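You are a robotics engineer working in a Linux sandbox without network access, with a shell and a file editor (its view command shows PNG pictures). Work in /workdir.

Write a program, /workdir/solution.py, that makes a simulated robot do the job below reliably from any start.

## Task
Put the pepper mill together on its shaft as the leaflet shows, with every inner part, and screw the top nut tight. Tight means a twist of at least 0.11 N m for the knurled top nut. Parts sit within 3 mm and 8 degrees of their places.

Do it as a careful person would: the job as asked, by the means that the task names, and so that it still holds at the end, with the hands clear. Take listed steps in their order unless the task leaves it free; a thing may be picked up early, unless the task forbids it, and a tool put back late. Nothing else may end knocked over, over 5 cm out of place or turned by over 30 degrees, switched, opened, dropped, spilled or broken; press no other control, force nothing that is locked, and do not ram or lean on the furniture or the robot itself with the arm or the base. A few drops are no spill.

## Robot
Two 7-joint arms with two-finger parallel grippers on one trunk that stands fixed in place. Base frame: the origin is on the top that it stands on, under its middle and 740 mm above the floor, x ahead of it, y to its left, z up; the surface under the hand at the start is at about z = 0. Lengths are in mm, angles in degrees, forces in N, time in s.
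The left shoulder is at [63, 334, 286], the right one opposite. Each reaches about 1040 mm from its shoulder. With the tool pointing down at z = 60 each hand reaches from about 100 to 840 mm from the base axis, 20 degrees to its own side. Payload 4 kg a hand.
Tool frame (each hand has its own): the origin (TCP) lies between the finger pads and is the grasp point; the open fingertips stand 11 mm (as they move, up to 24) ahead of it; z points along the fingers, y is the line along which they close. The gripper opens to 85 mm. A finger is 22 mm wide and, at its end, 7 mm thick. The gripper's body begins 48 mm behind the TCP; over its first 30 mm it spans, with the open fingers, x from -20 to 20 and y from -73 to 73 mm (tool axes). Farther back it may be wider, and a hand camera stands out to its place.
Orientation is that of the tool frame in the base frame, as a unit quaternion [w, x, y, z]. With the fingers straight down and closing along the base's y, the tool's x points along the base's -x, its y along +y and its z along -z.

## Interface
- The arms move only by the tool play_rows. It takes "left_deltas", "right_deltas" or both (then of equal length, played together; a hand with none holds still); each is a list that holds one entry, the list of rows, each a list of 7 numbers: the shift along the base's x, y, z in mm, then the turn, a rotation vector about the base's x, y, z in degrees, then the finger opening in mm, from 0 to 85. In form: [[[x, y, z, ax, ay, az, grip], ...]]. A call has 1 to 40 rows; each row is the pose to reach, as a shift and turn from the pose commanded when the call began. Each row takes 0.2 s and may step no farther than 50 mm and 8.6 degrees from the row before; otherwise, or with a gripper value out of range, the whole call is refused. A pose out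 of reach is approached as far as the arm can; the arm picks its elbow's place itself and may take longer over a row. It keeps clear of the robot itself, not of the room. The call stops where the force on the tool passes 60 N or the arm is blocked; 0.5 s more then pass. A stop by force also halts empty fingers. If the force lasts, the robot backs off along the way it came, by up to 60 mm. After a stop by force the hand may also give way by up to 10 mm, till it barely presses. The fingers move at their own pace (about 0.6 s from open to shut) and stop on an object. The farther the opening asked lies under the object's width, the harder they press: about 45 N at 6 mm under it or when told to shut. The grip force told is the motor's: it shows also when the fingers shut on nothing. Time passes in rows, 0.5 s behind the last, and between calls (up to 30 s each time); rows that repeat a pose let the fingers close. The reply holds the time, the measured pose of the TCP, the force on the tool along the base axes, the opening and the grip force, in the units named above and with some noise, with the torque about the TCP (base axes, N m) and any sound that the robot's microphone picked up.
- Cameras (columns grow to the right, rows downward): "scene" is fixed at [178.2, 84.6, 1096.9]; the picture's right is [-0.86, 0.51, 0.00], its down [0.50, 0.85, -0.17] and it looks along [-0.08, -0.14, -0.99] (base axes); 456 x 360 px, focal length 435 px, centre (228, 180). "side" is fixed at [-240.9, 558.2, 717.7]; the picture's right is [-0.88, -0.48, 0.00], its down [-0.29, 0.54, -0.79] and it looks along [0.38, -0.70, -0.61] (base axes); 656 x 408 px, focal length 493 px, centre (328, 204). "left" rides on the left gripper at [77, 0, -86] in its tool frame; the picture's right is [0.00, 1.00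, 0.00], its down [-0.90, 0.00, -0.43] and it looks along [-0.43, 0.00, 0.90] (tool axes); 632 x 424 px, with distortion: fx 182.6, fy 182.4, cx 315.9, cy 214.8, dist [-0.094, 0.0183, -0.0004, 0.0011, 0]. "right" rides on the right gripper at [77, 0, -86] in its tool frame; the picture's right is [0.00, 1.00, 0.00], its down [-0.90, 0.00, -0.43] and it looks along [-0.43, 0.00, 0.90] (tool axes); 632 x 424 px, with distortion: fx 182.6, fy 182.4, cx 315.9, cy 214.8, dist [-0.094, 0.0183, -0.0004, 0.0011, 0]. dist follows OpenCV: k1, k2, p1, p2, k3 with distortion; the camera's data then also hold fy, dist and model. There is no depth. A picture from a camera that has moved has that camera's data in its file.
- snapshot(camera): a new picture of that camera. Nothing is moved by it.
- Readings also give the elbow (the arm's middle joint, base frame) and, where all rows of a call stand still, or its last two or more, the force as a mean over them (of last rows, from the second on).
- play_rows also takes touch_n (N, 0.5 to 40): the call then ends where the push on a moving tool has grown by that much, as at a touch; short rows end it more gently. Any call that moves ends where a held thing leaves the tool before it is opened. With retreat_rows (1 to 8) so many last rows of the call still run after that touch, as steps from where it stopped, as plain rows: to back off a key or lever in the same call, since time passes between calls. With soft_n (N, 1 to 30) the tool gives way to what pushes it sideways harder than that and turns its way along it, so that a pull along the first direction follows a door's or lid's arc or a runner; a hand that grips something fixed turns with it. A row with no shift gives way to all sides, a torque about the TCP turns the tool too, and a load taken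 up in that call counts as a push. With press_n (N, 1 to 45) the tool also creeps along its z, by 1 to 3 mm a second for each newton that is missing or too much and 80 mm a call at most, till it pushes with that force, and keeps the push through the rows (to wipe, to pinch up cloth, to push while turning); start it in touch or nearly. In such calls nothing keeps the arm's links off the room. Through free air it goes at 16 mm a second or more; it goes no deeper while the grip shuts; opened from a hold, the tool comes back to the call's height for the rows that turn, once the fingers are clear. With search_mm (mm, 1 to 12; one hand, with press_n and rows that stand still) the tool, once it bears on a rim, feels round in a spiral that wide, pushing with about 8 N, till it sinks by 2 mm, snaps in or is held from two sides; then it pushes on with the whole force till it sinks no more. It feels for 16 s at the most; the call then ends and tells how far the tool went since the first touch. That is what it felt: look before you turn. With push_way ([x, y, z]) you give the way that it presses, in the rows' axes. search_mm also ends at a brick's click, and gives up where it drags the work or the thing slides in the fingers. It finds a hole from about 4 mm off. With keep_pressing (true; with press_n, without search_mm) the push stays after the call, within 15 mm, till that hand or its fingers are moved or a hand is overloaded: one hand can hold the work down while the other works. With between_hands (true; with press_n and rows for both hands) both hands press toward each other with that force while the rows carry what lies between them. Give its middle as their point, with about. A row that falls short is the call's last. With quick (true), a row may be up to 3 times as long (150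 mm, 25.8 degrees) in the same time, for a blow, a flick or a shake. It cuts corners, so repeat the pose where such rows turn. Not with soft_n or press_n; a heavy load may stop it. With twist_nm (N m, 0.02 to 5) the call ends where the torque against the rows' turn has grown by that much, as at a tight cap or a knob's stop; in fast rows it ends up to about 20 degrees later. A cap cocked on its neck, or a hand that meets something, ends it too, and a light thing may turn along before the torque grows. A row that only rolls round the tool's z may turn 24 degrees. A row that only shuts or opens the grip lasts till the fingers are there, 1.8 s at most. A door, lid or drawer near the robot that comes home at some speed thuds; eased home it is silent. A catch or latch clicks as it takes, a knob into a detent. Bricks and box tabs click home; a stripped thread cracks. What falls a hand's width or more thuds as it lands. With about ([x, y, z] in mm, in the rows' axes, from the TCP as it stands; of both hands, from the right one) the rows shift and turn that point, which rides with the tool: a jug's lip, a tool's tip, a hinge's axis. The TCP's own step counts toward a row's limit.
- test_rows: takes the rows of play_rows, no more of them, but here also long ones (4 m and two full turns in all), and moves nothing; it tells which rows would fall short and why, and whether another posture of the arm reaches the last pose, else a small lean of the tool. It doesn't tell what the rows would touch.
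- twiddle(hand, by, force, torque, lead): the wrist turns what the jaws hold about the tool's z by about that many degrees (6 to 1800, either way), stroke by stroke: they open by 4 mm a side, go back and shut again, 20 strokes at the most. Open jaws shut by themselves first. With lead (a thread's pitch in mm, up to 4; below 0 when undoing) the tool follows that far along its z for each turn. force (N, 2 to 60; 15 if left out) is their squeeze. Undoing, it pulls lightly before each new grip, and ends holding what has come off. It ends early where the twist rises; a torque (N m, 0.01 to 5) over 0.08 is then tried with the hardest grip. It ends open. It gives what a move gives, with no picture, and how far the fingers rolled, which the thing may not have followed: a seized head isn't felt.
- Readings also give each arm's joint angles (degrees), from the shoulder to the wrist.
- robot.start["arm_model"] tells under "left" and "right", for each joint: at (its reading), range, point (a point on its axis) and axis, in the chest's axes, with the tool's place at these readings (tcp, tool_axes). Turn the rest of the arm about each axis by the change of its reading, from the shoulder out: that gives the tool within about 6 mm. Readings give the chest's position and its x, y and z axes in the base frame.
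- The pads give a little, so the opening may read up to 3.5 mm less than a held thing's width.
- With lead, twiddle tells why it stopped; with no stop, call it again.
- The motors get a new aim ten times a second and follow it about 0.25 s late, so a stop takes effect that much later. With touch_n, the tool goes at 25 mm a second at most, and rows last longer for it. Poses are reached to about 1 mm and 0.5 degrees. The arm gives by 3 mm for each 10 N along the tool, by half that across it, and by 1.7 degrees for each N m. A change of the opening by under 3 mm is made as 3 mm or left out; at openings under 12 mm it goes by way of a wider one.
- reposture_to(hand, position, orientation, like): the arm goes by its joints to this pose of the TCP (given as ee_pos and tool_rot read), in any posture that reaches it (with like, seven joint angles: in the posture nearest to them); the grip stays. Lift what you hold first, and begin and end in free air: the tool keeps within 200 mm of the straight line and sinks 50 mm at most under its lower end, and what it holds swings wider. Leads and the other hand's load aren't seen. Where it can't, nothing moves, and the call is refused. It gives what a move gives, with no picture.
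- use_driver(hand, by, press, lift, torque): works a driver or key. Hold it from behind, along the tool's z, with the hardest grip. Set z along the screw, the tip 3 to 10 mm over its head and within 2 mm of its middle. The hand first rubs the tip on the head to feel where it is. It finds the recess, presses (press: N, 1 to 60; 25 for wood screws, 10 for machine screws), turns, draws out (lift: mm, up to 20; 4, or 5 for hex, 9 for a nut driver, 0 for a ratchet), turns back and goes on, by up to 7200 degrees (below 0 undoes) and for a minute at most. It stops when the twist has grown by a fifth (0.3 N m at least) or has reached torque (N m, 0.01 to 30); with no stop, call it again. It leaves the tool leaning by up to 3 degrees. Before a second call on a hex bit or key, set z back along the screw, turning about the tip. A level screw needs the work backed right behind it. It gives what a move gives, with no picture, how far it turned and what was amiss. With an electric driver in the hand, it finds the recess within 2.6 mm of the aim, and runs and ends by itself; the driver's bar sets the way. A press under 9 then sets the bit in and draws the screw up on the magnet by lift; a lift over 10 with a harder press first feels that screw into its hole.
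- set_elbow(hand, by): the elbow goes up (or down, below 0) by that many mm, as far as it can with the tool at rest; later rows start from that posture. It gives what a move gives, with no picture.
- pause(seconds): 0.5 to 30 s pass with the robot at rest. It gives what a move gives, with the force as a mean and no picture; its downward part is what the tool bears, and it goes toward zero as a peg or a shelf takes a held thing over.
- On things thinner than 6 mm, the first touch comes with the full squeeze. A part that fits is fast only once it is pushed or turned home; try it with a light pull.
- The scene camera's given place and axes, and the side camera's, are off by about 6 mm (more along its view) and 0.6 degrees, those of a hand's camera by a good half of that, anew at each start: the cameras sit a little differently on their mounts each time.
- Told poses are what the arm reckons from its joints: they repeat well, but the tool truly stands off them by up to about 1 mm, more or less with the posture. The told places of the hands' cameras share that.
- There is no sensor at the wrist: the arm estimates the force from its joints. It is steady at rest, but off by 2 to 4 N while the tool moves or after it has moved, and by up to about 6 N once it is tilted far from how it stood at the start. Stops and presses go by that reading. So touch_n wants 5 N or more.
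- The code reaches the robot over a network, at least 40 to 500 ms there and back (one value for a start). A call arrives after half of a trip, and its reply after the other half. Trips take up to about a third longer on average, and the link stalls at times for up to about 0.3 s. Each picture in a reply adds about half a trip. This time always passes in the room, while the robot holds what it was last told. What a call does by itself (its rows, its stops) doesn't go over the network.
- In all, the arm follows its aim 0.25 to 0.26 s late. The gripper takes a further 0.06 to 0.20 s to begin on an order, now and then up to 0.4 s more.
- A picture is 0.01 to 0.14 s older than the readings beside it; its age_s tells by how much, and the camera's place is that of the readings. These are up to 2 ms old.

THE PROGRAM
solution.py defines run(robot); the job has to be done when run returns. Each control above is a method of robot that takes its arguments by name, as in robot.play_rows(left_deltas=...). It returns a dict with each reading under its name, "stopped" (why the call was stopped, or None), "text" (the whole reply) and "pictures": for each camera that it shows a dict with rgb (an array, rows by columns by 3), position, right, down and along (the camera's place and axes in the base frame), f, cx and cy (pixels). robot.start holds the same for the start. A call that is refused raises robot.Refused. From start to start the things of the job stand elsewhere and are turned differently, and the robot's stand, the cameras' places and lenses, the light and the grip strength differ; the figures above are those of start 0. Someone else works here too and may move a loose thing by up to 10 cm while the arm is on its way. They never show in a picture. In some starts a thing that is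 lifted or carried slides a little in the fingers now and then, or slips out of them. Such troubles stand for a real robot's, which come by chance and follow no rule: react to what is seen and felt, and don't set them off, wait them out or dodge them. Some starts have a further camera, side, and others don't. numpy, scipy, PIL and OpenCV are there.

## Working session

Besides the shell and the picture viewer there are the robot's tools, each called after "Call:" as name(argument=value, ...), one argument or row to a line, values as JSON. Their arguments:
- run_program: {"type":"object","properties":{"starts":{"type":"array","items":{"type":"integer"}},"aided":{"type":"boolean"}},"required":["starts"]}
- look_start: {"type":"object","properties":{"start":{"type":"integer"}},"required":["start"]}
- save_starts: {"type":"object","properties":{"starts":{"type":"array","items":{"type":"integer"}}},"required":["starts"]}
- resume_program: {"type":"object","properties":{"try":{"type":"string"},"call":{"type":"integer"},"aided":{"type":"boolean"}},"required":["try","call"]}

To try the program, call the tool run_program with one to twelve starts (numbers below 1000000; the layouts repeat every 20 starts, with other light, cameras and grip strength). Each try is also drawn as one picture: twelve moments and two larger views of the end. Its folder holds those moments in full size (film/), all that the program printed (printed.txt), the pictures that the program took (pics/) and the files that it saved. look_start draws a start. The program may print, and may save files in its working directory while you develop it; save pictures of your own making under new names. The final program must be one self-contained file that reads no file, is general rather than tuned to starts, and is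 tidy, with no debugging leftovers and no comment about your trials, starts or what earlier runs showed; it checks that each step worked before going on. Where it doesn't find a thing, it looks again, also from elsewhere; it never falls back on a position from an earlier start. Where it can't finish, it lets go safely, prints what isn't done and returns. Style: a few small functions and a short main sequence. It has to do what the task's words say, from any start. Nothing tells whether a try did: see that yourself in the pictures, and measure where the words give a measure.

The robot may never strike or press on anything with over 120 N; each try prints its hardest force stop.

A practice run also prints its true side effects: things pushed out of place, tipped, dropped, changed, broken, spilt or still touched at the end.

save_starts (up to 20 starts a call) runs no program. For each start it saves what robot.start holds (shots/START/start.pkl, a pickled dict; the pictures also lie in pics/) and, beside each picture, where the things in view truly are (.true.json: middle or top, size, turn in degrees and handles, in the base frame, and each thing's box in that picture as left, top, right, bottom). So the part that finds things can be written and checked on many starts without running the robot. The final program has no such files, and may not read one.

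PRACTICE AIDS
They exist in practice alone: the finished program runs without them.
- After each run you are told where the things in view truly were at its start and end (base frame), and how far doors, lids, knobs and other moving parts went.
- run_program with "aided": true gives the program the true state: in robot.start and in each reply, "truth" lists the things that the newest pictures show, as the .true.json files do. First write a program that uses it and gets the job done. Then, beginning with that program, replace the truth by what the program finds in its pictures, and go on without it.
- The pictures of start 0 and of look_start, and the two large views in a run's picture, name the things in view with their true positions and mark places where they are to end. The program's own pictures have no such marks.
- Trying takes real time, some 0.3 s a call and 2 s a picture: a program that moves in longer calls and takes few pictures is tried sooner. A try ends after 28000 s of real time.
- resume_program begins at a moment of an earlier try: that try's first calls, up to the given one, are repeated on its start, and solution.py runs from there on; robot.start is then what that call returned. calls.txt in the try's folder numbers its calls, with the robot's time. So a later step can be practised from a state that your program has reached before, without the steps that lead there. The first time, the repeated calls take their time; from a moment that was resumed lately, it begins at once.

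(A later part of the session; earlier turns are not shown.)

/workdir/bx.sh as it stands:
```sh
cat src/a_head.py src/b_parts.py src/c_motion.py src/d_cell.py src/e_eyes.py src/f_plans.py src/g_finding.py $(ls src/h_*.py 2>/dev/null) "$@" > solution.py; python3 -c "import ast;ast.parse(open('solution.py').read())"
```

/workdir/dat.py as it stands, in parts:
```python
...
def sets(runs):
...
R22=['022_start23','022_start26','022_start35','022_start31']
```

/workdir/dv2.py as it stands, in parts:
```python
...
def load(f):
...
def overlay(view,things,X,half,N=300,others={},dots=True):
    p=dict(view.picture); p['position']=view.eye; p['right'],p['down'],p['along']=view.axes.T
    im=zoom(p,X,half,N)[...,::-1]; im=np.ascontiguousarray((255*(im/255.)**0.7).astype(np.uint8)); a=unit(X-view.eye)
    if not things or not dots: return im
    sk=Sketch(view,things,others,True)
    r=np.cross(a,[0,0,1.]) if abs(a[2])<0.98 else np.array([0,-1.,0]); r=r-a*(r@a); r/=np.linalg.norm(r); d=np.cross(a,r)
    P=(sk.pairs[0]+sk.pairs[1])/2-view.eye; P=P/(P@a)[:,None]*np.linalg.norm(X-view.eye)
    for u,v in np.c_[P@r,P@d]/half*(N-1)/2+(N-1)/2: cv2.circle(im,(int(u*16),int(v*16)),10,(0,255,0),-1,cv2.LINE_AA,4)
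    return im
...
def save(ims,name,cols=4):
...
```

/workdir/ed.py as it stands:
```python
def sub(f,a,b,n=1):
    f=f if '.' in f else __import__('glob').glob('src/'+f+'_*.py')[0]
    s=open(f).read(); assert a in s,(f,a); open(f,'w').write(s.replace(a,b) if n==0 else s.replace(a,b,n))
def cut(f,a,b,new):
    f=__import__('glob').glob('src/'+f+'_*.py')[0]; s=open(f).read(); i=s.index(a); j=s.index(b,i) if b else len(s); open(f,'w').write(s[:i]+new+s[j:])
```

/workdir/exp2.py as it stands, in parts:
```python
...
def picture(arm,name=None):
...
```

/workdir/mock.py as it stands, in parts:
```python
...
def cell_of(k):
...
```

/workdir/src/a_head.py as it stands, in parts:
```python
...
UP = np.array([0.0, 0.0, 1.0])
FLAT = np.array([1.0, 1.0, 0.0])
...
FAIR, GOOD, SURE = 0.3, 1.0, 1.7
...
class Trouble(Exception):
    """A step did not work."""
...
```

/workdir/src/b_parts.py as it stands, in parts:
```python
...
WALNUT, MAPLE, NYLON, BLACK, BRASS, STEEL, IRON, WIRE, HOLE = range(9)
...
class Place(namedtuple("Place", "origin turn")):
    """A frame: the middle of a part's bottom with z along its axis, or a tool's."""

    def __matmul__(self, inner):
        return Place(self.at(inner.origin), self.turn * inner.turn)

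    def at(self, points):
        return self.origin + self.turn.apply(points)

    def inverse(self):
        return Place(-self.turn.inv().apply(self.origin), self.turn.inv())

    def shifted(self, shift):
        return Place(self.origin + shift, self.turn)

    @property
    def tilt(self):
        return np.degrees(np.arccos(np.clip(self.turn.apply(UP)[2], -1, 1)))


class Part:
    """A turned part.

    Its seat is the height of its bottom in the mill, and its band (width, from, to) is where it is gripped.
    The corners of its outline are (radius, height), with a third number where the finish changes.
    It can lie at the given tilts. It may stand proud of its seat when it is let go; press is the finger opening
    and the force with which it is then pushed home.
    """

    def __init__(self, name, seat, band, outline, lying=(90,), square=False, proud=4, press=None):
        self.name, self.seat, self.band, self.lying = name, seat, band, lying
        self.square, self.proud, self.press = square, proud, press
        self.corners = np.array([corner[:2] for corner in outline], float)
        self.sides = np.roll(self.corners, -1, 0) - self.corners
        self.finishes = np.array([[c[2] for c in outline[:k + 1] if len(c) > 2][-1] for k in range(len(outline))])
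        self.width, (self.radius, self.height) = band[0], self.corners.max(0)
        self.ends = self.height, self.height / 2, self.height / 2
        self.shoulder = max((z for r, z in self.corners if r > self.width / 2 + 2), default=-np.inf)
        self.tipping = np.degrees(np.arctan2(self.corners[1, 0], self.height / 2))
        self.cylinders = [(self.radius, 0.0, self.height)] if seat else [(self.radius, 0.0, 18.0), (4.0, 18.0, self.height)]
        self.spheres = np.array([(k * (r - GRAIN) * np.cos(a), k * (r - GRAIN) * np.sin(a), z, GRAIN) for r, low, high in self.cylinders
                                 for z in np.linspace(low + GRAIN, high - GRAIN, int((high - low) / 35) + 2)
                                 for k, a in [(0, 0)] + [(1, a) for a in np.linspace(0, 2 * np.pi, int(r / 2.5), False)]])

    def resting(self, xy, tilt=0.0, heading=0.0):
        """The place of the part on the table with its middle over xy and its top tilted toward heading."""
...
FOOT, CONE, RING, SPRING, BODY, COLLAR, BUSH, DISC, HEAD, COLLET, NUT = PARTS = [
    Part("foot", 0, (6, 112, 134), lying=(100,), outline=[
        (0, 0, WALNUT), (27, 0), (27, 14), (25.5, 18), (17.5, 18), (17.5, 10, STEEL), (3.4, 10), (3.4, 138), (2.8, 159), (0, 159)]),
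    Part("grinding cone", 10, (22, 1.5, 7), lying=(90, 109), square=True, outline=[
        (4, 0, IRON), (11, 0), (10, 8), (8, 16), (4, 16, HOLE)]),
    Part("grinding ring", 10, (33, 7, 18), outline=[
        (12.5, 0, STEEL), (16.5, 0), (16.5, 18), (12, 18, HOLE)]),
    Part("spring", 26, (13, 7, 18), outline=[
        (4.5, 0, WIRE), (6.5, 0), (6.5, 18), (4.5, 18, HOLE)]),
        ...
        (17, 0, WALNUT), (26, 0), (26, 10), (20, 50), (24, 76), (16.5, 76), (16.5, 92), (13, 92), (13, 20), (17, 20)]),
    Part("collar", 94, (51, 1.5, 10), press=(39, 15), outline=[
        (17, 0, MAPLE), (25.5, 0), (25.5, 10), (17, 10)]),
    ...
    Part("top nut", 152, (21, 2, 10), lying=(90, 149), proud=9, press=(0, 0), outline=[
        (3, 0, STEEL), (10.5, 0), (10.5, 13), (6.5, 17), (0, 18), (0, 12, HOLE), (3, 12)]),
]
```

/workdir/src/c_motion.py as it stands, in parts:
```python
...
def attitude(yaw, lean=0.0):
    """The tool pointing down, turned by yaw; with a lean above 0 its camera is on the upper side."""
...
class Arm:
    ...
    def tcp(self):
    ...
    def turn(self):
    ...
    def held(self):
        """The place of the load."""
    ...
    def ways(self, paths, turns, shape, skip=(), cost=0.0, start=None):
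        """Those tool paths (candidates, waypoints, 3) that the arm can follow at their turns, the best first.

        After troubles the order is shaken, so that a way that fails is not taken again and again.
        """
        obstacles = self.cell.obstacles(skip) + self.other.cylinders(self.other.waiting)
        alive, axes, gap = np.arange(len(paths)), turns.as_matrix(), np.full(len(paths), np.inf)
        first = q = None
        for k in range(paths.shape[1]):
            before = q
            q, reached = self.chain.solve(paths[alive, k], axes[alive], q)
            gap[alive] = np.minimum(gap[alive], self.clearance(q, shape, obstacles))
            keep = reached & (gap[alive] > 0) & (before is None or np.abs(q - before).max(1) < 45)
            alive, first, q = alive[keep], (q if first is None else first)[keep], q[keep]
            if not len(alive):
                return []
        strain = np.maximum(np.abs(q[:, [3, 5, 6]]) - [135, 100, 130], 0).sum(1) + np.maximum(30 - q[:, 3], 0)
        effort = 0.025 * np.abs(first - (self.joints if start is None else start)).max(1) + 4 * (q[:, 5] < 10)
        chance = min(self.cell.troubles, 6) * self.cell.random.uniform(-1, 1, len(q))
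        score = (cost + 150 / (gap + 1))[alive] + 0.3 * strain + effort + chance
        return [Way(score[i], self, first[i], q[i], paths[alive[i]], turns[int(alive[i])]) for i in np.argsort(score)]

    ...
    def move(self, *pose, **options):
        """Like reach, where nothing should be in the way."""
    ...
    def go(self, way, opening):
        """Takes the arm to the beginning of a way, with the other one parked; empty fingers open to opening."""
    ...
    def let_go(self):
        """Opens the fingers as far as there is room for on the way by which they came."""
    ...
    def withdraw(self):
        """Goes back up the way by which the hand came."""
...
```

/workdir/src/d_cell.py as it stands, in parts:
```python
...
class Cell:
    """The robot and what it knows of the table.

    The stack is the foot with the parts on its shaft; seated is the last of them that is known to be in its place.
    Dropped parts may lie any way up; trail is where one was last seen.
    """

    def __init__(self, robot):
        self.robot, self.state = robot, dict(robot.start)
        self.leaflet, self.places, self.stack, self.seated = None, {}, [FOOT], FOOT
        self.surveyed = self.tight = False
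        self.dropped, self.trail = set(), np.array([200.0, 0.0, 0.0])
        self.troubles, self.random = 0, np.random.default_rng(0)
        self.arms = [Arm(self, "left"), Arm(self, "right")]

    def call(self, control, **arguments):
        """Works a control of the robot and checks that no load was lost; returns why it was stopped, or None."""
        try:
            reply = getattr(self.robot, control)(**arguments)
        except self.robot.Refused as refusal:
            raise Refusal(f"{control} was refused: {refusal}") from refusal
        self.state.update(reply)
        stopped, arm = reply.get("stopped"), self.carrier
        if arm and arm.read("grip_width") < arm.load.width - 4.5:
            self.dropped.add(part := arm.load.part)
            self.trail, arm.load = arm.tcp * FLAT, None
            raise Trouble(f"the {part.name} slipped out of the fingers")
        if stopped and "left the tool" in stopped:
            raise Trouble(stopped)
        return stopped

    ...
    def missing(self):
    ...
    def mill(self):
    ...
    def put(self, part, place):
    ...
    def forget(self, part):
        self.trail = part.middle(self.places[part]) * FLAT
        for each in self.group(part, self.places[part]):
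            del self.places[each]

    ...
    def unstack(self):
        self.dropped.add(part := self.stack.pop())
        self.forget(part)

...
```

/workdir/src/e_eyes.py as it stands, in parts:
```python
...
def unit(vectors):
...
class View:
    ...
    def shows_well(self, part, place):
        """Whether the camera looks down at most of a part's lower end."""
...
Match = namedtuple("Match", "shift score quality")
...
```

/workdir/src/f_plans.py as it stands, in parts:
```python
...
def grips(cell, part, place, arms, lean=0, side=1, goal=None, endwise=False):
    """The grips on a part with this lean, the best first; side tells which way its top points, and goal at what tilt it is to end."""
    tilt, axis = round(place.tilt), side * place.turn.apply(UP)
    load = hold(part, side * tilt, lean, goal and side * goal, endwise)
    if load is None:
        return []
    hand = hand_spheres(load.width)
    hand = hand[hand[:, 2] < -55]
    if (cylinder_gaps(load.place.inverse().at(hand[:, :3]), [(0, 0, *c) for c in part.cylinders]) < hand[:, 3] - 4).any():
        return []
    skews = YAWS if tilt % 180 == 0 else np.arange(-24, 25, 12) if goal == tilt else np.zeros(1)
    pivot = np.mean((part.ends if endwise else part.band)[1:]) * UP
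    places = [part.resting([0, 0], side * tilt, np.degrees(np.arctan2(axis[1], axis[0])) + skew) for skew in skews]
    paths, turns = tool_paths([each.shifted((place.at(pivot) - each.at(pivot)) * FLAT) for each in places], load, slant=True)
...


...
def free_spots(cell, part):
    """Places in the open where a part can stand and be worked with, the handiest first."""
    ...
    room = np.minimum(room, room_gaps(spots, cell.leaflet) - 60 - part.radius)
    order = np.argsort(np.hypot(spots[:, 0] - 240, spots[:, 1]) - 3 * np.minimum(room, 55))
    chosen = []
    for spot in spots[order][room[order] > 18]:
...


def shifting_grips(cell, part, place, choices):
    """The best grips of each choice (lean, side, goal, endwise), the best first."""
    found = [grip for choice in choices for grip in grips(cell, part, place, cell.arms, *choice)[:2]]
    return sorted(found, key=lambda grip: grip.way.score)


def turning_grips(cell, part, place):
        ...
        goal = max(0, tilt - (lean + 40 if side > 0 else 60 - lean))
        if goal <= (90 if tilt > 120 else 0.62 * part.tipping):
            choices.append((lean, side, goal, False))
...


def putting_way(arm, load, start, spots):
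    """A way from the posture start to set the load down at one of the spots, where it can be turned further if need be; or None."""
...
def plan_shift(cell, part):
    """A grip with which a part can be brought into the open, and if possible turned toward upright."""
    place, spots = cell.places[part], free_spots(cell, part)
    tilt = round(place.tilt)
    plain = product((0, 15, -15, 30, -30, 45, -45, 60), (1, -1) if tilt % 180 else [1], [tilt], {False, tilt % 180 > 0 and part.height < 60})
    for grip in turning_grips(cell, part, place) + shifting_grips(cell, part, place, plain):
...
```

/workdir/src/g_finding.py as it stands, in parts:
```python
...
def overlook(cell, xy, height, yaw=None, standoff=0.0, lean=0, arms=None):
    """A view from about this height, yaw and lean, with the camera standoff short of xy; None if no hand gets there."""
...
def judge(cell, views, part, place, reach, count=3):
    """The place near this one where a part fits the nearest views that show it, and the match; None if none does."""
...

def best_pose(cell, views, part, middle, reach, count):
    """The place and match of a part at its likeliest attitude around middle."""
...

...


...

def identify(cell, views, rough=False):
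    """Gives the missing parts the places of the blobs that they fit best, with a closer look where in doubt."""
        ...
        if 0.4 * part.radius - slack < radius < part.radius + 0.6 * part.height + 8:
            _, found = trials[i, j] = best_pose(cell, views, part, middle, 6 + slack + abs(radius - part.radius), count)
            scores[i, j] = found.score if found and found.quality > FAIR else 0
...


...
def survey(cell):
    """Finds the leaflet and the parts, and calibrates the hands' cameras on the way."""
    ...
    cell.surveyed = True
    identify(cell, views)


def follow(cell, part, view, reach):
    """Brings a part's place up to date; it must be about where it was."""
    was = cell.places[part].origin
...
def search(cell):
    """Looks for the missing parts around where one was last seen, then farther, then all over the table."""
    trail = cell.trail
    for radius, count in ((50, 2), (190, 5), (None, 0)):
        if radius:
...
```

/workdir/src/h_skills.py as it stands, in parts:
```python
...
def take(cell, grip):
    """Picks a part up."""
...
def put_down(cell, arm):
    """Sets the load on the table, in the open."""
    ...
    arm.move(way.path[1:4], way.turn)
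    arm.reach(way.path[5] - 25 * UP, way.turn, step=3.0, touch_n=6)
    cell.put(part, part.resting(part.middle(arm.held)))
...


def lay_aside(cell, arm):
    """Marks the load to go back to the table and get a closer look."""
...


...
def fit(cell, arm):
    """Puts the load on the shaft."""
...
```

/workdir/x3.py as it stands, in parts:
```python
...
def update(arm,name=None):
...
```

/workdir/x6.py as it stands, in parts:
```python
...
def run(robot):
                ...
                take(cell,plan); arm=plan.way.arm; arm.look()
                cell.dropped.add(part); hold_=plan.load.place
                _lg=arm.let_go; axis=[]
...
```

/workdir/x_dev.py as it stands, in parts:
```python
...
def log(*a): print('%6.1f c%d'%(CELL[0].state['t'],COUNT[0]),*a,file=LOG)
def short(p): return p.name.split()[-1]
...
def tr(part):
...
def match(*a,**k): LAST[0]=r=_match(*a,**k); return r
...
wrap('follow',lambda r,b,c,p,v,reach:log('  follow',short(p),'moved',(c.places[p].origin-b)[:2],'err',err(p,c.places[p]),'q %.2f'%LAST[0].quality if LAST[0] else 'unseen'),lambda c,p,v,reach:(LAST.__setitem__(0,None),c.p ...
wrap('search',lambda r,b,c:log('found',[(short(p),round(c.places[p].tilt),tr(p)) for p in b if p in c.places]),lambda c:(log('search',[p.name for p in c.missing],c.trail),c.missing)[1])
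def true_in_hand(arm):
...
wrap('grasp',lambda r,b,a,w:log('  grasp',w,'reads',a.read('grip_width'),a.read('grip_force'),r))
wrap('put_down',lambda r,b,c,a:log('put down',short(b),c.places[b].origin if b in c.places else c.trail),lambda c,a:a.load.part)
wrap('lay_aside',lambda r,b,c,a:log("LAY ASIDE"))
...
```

View /workdir/a.png

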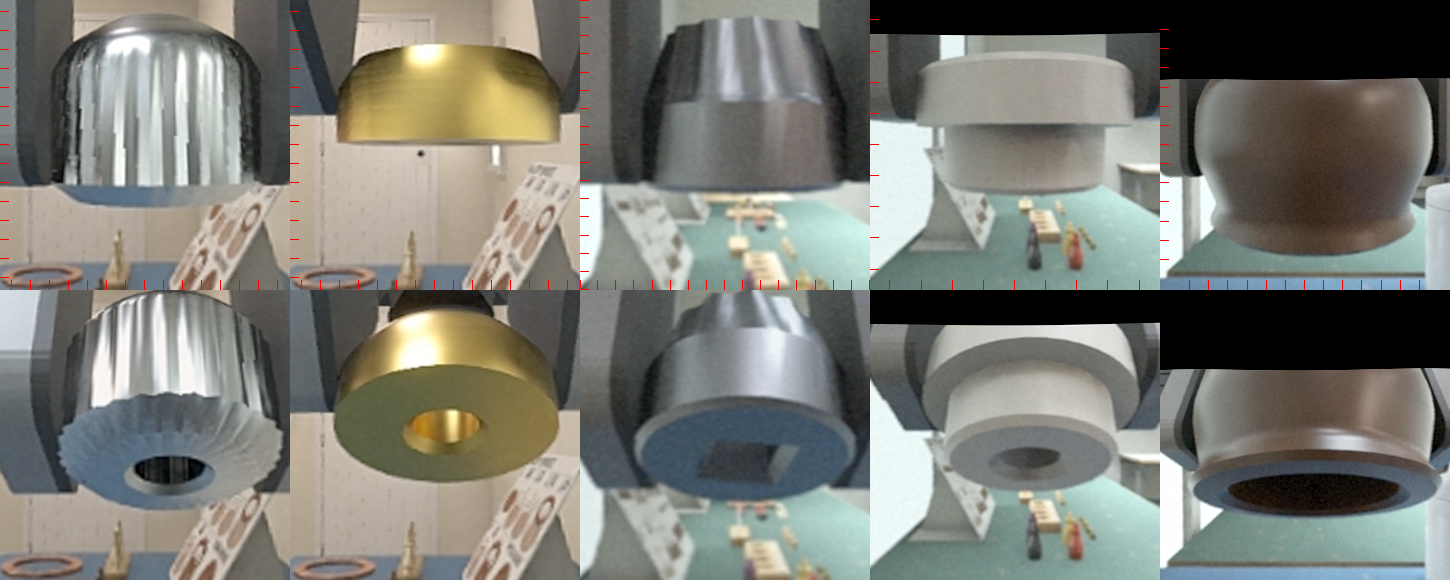

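```bash
cd /workdir; cat > mk.py <<'E'
# collects cropped views of parts lying on the table, with their true places
from dv2 import *
import random
random.seed(1); out=[]; count=Counter()
fs=[f for r in sys.argv[1:] for f in glob.glob(f'runs/{r}_start*/v*.pkl')]; random.shuffle(fs)
for f in fs:
    d=pickle.load(open(f,'rb'))
    if not d['truth'] or d['camera']=='scene' or not np.any(d['mount']): continue
    v=None
    for t in d['truth']:
        part=[p for p in PARTS if t['name'].split()[-1]==p.name.split()[-1] and abs(t['centre'][1])<480]
        if not part: continue
        part=part[0]; X=np.array(t['centre'],float); dist=np.linalg.norm(X-d['picture']['position']); tilt=round(t['tilt'])
        if X[2]>(82 if part is FOOT else 47 if part is BODY else 28) or dist>400 or part is FOOT and d['stack']>1 or PARTS.index(part) in range(1,d['stack']) or d['held'] and d['held'][0]==part.name: continue
        key=(part.name,tilt>5,int(dist>100)+int(dist>200)+int(dist>300),f.split('/')[1])
        if count[key]>=(4 if tilt>5 or dist<200 else 2): continue
        v=v or load(f)
        if v.shows_well(part,part.resting(X)): count[key]+=1; out.append((f,part.name,X,tilt,t['yaw'],dist))
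pickle.dump(out,open('set.pkl','wb')); print(Counter((o[1],o[3]) for o in out))
E
python3 mk.py 020 021 022
cat > ev.py <<'E'
from dv2 import *
SET=pickle.load(open('set.pkl','rb')); CACHE={}
def V(f):
    if f not in CACHE: v=load(f); v.d=None; v.picture=dict(v.picture,rgb=v.picture['rgb']); CACHE[f]=v
    return CACHE[f]
def loc(part,name=None,show=False,n=70):
    rows=[]
    for f,nm,X,tilt,yaw,dist in [s for s in SET if s[1]==(name or part.name) and s[3]<3][:n]:
        v=V(f); pl=part.resting(X+[1.3,-1.7,0]); m=match([v],{part:pl},6); e=(pl.origin+m.shift-X); away=unit((X-v.eye)*FLAT)
        rows.append((np.linalg.norm(e[:2]),e@away,m.quality,dist))
    r=np.array(rows); print('%-14s n%d err mean %.2f p90 %.2f max %.2f away %.2f | q min %.2f p10 %.2f med %.2f'%(part.name,len(r),r[:,0].mean(),np.percentile(r[:,0],90),r[:,0].max(),r[:,1].mean(),r[:,2].min(),np.percentile(r[:,2],10),np.median(r[:,2])))
    return r
if __name__=='__main__':
    for p in PARTS: loc(p); CACHE.clear()
E
python3 ev.py
```

```text
Counter({('body', 0): 87, ('grinding cone', 0): 78, ('collet', 0): 75, ('drive disc', 0): 74, ('foot', 0): 72, ('spring', 0): 71, ('guide bush', 0): 71, ('grinding ring', 0): 67, ('collar', 0): 67, ('top nut', 0): 61, ('head', 0): 53, ('grinding ring', 90): 39, ('collar', 90): 30, ('grinding ring', 180): 26, ('drive disc', 90): 24, ('guide bush', 90): 18, ('spring', 90): 17, ('head', 90): 14, ('top nut', 149): 13, ('grinding cone', 90): 10, ('guide bush', 180): 6, ('body', 92): 4, ('spring', 180): 4, ('collar', 180): 4, ('grinding cone', 109): 2, ('spring', 89): 2})
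foot           n70 err mean 1.43 p90 2.10 max 3.67 away 0.30 | q min 1.29 p10 1.99 med 2.45
grinding cone  n70 err mean 1.23 p90 2.08 max 3.01 away 0.30 | q min 2.18 p10 2.43 med 2.81
grinding ring  n67 err mean 1.33 p90 1.93 max 3.27 away -0.23 | q min 1.57 p10 2.04 med 2.61
spring         n70 err mean 1.77 p90 2.66 max 10.94 away 0.20 | q min -2.62 p10 1.96 med 2.64
body           n70 err mean 1.34 p90 2.34 max 3.79 away 0.19 | q min 0.46 p10 1.52 med 2.41
collar         n67 err mean 1.27 p90 2.06 max 2.85 away -0.13 | q min 1.92 p10 2.75 med 3.32
guide bush     n70 err mean 1.27 p90 2.24 max 2.67 away -0.07 | q min 1.82 p10 3.20 med 3.63
drive disc     n70 err mean 1.13 p90 1.78 max 2.92 away 0.41 | q min 1.32 p10 2.83 med 3.19
head           n53 err mean 1.21 p90 1.73 max 3.05 away 0.25 | q min 2.66 p10 3.03 med 3.22
collet         n70 err mean 1.41 p90 2.02 max 3.44 away 0.16 | q min 1.60 p10 2.51 med 3.20
top nut        n61 err mean 1.69 p90 3.12 max 4.00 away 1.03 | q min 1.26 p10 1.57 med 1.79
```

```bash
cd /workdir; cat > t.py <<'E'
from ev import *
import dv2
def P(name,outline,like): return Part(name,like.seat,like.band,outline)
for k,o in enumerate([
 [(3,0,STEEL),(8,0),(10.5,1.3),(10.5,13),(9.5,14),(4.5,17.3),(0,18),(0,12,HOLE),(3,12)],
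 [(3,0,STEEL),(8,0),(10.5,1.3),(10.5,14),(4.5,17.5),(0,18),(0,12,HOLE),(3,12)],
 [(3,0,STEEL),(8,0),(10.5,1.3),(10.5,13),(4.5,17.5),(0,18),(0,12,HOLE),(3,12)],
 [(3,0,STEEL),(8,0),(10.5,1.3),(10.2,13.5),(4.5,17),(0,18),(0,12,HOLE),(3,12)],
 [(3,0,STEEL),(8,0),(10.3,1.3),(10.3,15),(4.5,17.5),(0,18),(0,12,HOLE),(3,12)],
 ]): loc(P('n%d'%k,o,NUT),NUT.name)
ims=[]
S=[s for s in SET if s[1]==NUT.name and s[3]<3]
for f,nm,X,tilt,yaw,dist in sorted(S,key=lambda s:s[5])[2:44:4][:12]:
    v=V(f); pl=NUT.resting(X); pl=pl.shifted(match([v],{NUT:pl},6).shift); ims.append(overlay(v,{NUT:pl},X,19,240))
save(ims,'a.png',6)
E
python3 t.py
```

```text
n0             n61 err mean 1.65 p90 2.87 max 4.19 away 1.00 | q min 1.46 p10 1.64 med 1.89
n1             n61 err mean 1.24 p90 2.11 max 3.18 away 0.15 | q min 1.50 p10 1.62 med 1.89
n2             n61 err mean 1.47 p90 2.37 max 3.84 away 0.79 | q min 1.48 p10 1.69 med 1.94
n3             n61 err mean 1.31 p90 2.25 max 3.23 away 0.40 | q min 1.65 p10 1.75 med 2.01
n4             n61 err mean 1.35 p90 2.21 max 4.49 away -0.61 | q min 1.46 p10 1.59 med 1.87
```

View /workdir/a.png

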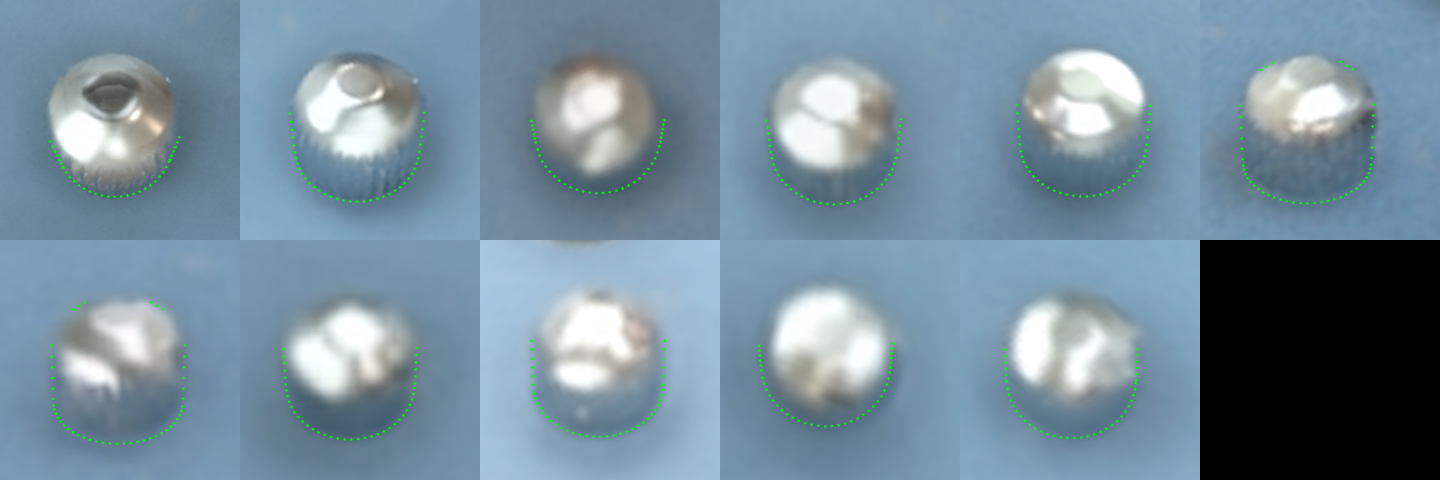

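```bash
cd /workdir; cat > t.py <<'E'
from ed import *
sub('b','(3, 0, STEEL), (10.5, 0), (10.5, 13), (6.5, 17), (0, 18), (0, 12, HOLE), (3, 12)]','(3, 0, STEEL), (8, 0), (10.5, 1.3), (10.3, 13.8), (4.5, 17.3), (0, 18), (0, 12, HOLE), (3, 12)]')
sub('b','''    It can lie at the given tilts. It may''','''    It can lie at the given tilts, and a reversible one is the same either way up. It may''')
sub('b','''stand proud of its seat when it is let go; press is the finger opening
    and the force with which it is then pushed home.''','''stand proud of its seat when it
    is let go; press is the finger opening and the force with which it is then pushed home.''')
sub('b','lying=(90,), square=False,','lying=(90,), reversible=False, square=False,')
sub('b','self.square, self.proud, self.press = square, proud, press','self.reversible, self.square, self.proud, self.press = reversible, square, proud, press')
sub('b','(33, 7, 18), outline','(33, 7, 18), reversible=True, outline')
sub('b','(13, 7, 18), outline','(13, 7, 18), reversible=True, outline')
sub('b','(51, 1.5, 10), press','(51, 1.5, 10), reversible=True, press')
sub('b','''        return np.degrees(np.arccos(np.clip(self.turn.apply(UP)[2], -1, 1)))
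''','''        return np.degrees(np.arccos(np.clip(self.axis[2], -1, 1)))

    @property
    def heading(self):
        return np.degrees(np.arctan2(self.axis[1], self.axis[0]))
''')
sub('b','''    @property
    def tilt(self):''','''    @property
    def axis(self):
        return self.turn.apply(UP)

    @property
    def tilt(self):''')
sub('c','score = (cost + 150 / (gap + 1))[alive] + 0.3','score = (cost + 150 / (np.abs(gap) + 1))[alive] + 0.3')
sub('d','''    Dropped parts may lie any way up; trail is where one was last seen.''','''    Fallen parts may lie any way up; trail is the last known place of a part that went missing.''')
sub('d','self.dropped, self.trail = set(), np.array([200.0, 0.0, 0.0])','self.fallen, self.trail = set(), FOOT.resting([200.0, 0.0])')
sub('d','''            self.dropped.add(part := arm.load.part)
            self.trail, arm.load = arm.tcp * FLAT, None
''','''            part, self.trail, arm.load = arm.load.part, arm.held, None
''')
sub('d','self.trail = part.middle(self.places[part]) * FLAT','self.trail = self.places[part]')
sub('d','''        self.dropped.add(part := self.stack.pop())
        self.forget(part)''','''        self.forget(self.stack.pop())''')
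sub('f','''    tilt, axis = round(place.tilt), side * place.turn.apply(UP)
''','''    tilt = round(place.tilt)
''')
sub('f','np.degrees(np.arctan2(axis[1], axis[0])) + skew)','place.heading + 90 - 90 * side + skew)')
sub('f','0.62 * part.tipping','0.73 * part.tipping')
sub('f','''    found = [grip for choice in choices for grip in grips(cell, part, place, cell.arms, *choice)[:2]]''','''    places = [place] + [place @ Place(part.height * UP, attitude(0))] * (part.reversible and place.tilt > 1)
    found = [grip for choice, each in product(choices, places) for grip in grips(cell, part, each, cell.arms, *choice)[:2]]''')
sub('f','''    order = np.argsort(np.hypot(spots[:, 0] - 240, spots[:, 1]) - 3 * np.minimum(room, 55))''','''    chance = 10 * cell.troubles * cell.random.random(len(spots))
    order = np.argsort(np.hypot(spots[:, 0] - 240, spots[:, 1]) - 3 * np.minimum(room, 55) + chance)''')
cut('g','def best_pose','def identify','''def best_pose(cell, groups, part, middle, reach, count):
    """The place and match of a part at its likeliest attitude around middle; each group of views is matched by itself."""
    def trial(tilt, heading):
        place = part.resting(middle, tilt, heading)
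        found = [pair for views in groups if (pair := judge(cell, views, part, place, reach, count))[1]]
        if not found:
            return -np.inf, place, None
        origin, score, quality = (np.mean(column, axis=0) for column in zip(*[(at.origin, *fit[1:]) for at, fit in found]))
        return score * (1 + 0.02 * place.axis @ cell.trail.axis), Place(origin, place.turn), Match(None, score, quality)

    def best(attitudes):
        return max((trial(*angles) for angles in attitudes), key=lambda found: found[0])[1:]

    if part not in cell.fallen:
        return best([(0, 0)])
    place, found = best([(0, 0), *product(part.lying, range(0, 180, 30))] if part.reversible else
                        [(0, 0), (180, 0), *product(part.lying, range(0, 360, 30))])
    for step in (12, 5, 2) if round(place.tilt) % 180 else ():
        middle, reach = part.middle(place), 2
        place, found = best([(round(place.tilt), place.heading + k * step) for k in (-1, 0, 1)])
    return place, found


def examine(cell, part, place):
    """The place of a part that seems to be here, from two close views; None if it is not."""
    middle, size = part.middle(place), max(max(each.height, 2 * each.radius) for each in cell.missing)
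    height, lean = (62, -30) if size < 60 and cell.missing == [part] else (120, 0)
    cell.put(part, place)
    try:
        views = [overlook(cell, middle, max(height, size + 32 - 4 * (lean + 30) / -3), yaw, 27, lean) for yaw in (130, 230)]
    finally:
        del cell.places[part]
    place, found = best_pose(cell, [[view] for view in views if view], part, middle, 6, 1)
    return place if found and found.quality > GOOD else None


''')
sub('g','''    height, lean = (62, -30) if size < 60 and cell.missing == [part] else (120, 0)
    cell.put(part, place)
    try:
        views = [overlook(cell, middle, max(height, size + 32 - 4 * (lean + 30) / -3), yaw, 27, lean) for yaw in (130, 230)]
    finally:
        del cell.places[part]
''','''    height, lean = (max(size, 30) + 32, -30) if size < 60 and cell.missing == [part] else (size + 110, 0)
    places = dict(cell.places)
    cell.put(part, place)
    try:
        views = [overlook(cell, middle, height, yaw, 27, lean) for yaw in (130, 230)]
    finally:
        cell.places = places
''')
sub('g','best_pose(cell, views, part, middle, 6 + slack','best_pose(cell, [views], part, middle, 6 + slack')
sub('g','cell.dropped','cell.fallen',0)
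sub('g','    trail = cell.trail\n','    trail = cell.trail.origin * FLAT\n')
sub('g','''        identify(cell, views)
        if not cell.missing:
            return
        cell.fallen.update(cell.missing)
''','''        cell.fallen.update(cell.missing)
        identify(cell, views)
        if not cell.missing:
            return
''')
cut('h','    arm.reach(way.path[5] - 25 * UP','def lay_aside','''    if not any(arm.reach(way.path[5] - 25 * UP, way.turn, step=3.0, touch_n=6) and arm.tcp[2] < way.path[5, 2] + 2 for _ in range(3)):
        raise Trouble(f"the {part.name} did not get down to the table")
    if part in cell.fallen:
        cell.trail = arm.held
    else:
        cell.put(part, part.resting(part.middle(arm.held)))
    arm.let_go()
    arm.withdraw()


''')
sub('h','cell.dropped','cell.fallen',0)
sub('x_dev.py',"else c.trail)","else c.trail.origin)"); sub('x_dev.py',"c.missing],c.trail)","c.missing],c.trail.origin)")
E
python3 t.py
cat > att.py <<'E'
from dat import *
from mock import cell_of
def scores(part,X,views,c):
    out={}
    for tilt in (0,180,*part.lying):
        best=(-1e9,)
        for h in ([0] if tilt%180==0 else range(0,360,15)):
            pl=part.resting(X,tilt,h); fs=[judge(c,[v],part,pl,5,1)[1] for v in views]; fs=[f for f in fs if f]
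            if fs: best=max(best,(np.mean([f.score for f in fs]),h,np.mean([f.quality for f in fs])))
        out[tilt]=best
    return out
if __name__=='__main__':
    c=cell_of(0); c.places={}
    for run,t,part,X,tilt,axis,F in sets(R22+['021_start26']):
        if part.reversible or part in (BODY,): continue
        if len(sys.argv)>1 and not any(part.name.endswith(a) for a in sys.argv[1:]): continue
        vs=[load(f) for f in F]; vs=vs[1:]
        s=scores(part,X,vs,c); top=max(x[0] for x in s.values())
        print(run,part.name[-6:],tilt,'d%.0f'%np.linalg.norm(vs[0].eye-X),' '.join('%d:%.2f'%(k,x[0]/top)+('@%d'%x[1] if k%180 else '') for k,x in s.items()),'q%.2f'%max(s.values())[2],'h',None if axis is None else round(np.degrees(np.arctan2(axis[1],axis[0]))%360))
E
time python3 att.py
```

```text
022_start23 collet 0 d61 0:1.00 180:0.88 90:0.41@105 q2.66 h 0
022_start23 e disc 0 d63 0:1.00 180:1.00 90:0.41@240 q3.46 h 0
022_start23 e disc 90 d68 0:0.60 180:0.57 90:1.00@15 q2.89 h 15
022_start26 collet 0 d76 0:1.00 180:0.89 90:0.45@300 q2.68 h 0
022_start26 op nut 0 d59 0:1.00 180:0.80 90:0.81@45 149:0.77@120 q1.68 h 0
022_start26 e disc 0 d64 0:0.99 180:1.00 90:0.42@210 q3.45 h 0
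022_start35 collet 0 d72 0:1.00 180:0.90 90:0.39@90 q2.66 h 0
022_start35 e disc 0 d134 0:1.00 180:0.99 90:0.33@120 q3.57 h 0
022_start35 g cone 0 d55 0:1.00 180:0.78 90:0.77@210 109:0.79@240 q2.40 h 0
022_start35 e bush 0 d68 0:1.00 180:0.63 68:0.46@255 90:0.52@180 q3.72 h 0
022_start35 e bush 90 d85 0:0.83 180:0.62 68:0.69@285 90:1.00@285 q2.97 h 286
022_start35 e bush 180 d67 0:0.86 180:1.00 68:0.54@180 90:0.60@180 q3.39 h 0
022_start31 collet 0 d64 0:1.00 180:0.85 90:0.39@330 q2.49 h 0
022_start31 op nut 0 d59 0:1.00 180:0.87 90:0.86@180 149:0.83@180 q1.82 h 0
022_start31 e disc 0 d60 0:0.99 180:1.00 90:0.35@240 q2.76 h 0
022_start31 e disc 90 d52 0:0.60 180:0.62 90:1.00@135 q1.86 h 316
021_start26 e disc 0 d116 0:1.00 180:1.00 90:0.32@345 q3.49 h None
021_start26 e disc 90 d146 0:0.20 180:0.21 90:1.00@240 q3.03 h None
021_start26 collet 0 d152 0:1.00 180:0.96 90:0.44@0 q3.29 h None
021_start26 collet 0 d135 0:1.34 180:1.92 90:1.00@210 q-1.39 h None
021_start26 collet 0 d117 0:1.00 180:0.99 90:0.40@0 q3.06 h None
021_start26 collet 0 d117 0:1.00 180:0.98 90:0.41@0 q3.10 h None
021_start26 collet 0 d117 0:1.00 180:0.99 90:0.41@0 q3.10 h None
021_start26 op nut 0 d148 0:1.00 180:0.67 90:0.86@105 149:0.84@255 q1.94 h None
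021_start26 op nut 90 d109 0:0.86 180:0.60 90:1.00@240 149:0.92@90 q1.95 h None
021_start26 op nut 149 d111 0:0.69 180:0.78 90:0.46@45 149:1.00@225 q2.00 h None
021_start26 g cone 0 d108 0:1.00 180:0.53 90:0.61@150 109:0.52@165 q2.76 h None
021_start26 g cone 90 d110 0:0.69 180:0.72 90:1.00@300 109:0.78@30 q2.89 h None
021_start26 g cone 109 d110 0:0.65 180:0.38 90:0.73@120 109:1.00@120 q2.25 h None
021_start26 g cone 0 d113 0:1.00 180:0.52 90:0.59@180 109:0.53@180 q2.91 h None
021_start26 g cone 90 d111 0:0.69 180:0.73 90:1.00@300 109:0.78@30 q2.90 h None
021_start26 e bush 0 d107 0:1.00 180:0.65 68:0.54@30 90:0.49@195 q3.85 h None
021_start26 e bush 0 d112 0:1.00 180:0.62 68:0.51@15 90:0.47@195 q3.82 h None
021_start26 e bush 90 d105 0:0.54 180:0.45 68:0.60@300 90:1.00@300 q3.39 h None
021_start26 head 0 d96 0:1.00 180:0.73 90:0.89@90 130:0.76@90 q3.19 h None
021_start26 head 90 d94 0:0.88 180:0.92 90:1.00@75 130:0.93@165 q3.12 h None
021_start26 head 90 d94 0:0.88 180:0.92 90:1.00@75 130:0.93@180 q3.10 h None
021_start26 head 90 d94 0:0.88 180:0.92 90:1.00@75 130:0.93@180 q3.09 h None
021_start26 head 90 d94 0:0.88 180:0.92 90:1.00@75 130:0.94@180 q3.09 h None
real	0m24.882s
user	0m24.983s
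sys	0m0.108s
```

```bash
cd /workdir; cat > x7.py <<'E'
def run(robot):
    cell=Cell(robot); survey(cell); rng=np.random.default_rng(int(abs(cell.mill[0])*10))
    base=[COLLET,DISC,CONE,NUT,COLLET,SPRING,HEAD,DISC,BUSH,COLLAR,BODY,RING]
    k=int(rng.integers(0,2))*4; order=base[k:]+base[:k]
    def drop(part):
        take(cell,plan_shift(cell,part)); arm=cell.carrier; spots=free_spots(cell,part)
        for goal in (rng.choice([55,-40,30]),0):
            way=putting_way(arm,arm.load._replace(goal=int(goal) if abs(goal)<part.tipping else int(0.9*part.tipping)),arm.joints,spots)
            if way: break
        arm.go(way,arm.load.width+16); arm.move(way.path[-1]+rng.uniform(50,110)*UP,way.turn,hold=3)
        cell.trail=arm.held; log('DROP',short(part),'from z %.0f tilt %.0f'%(arm.held.origin[2],arm.held.tilt)); arm.let_go(); arm.withdraw()
    for part in order:
        if cell.state['t']>1700: break
        dropped=False; cell.troubles=0
        for step in range(30):
            try:
                if cell.missing: search(cell)
                elif cell.carrier: put_down(cell,cell.carrier)
                elif part in cell.fallen: take(cell,plan_shift(cell,part))
                elif dropped: break
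                else: drop(part); dropped=True
            except Trouble as e:
                log('T',e); cell.troubles+=1
                if cell.troubles>4: log('GIVE UP'); return
        log('RESULT',short(part),'steps',step,tr(part))
    log('END')
E
sh bx.sh x_dev.py x7.py
```

```text
(no output)
```

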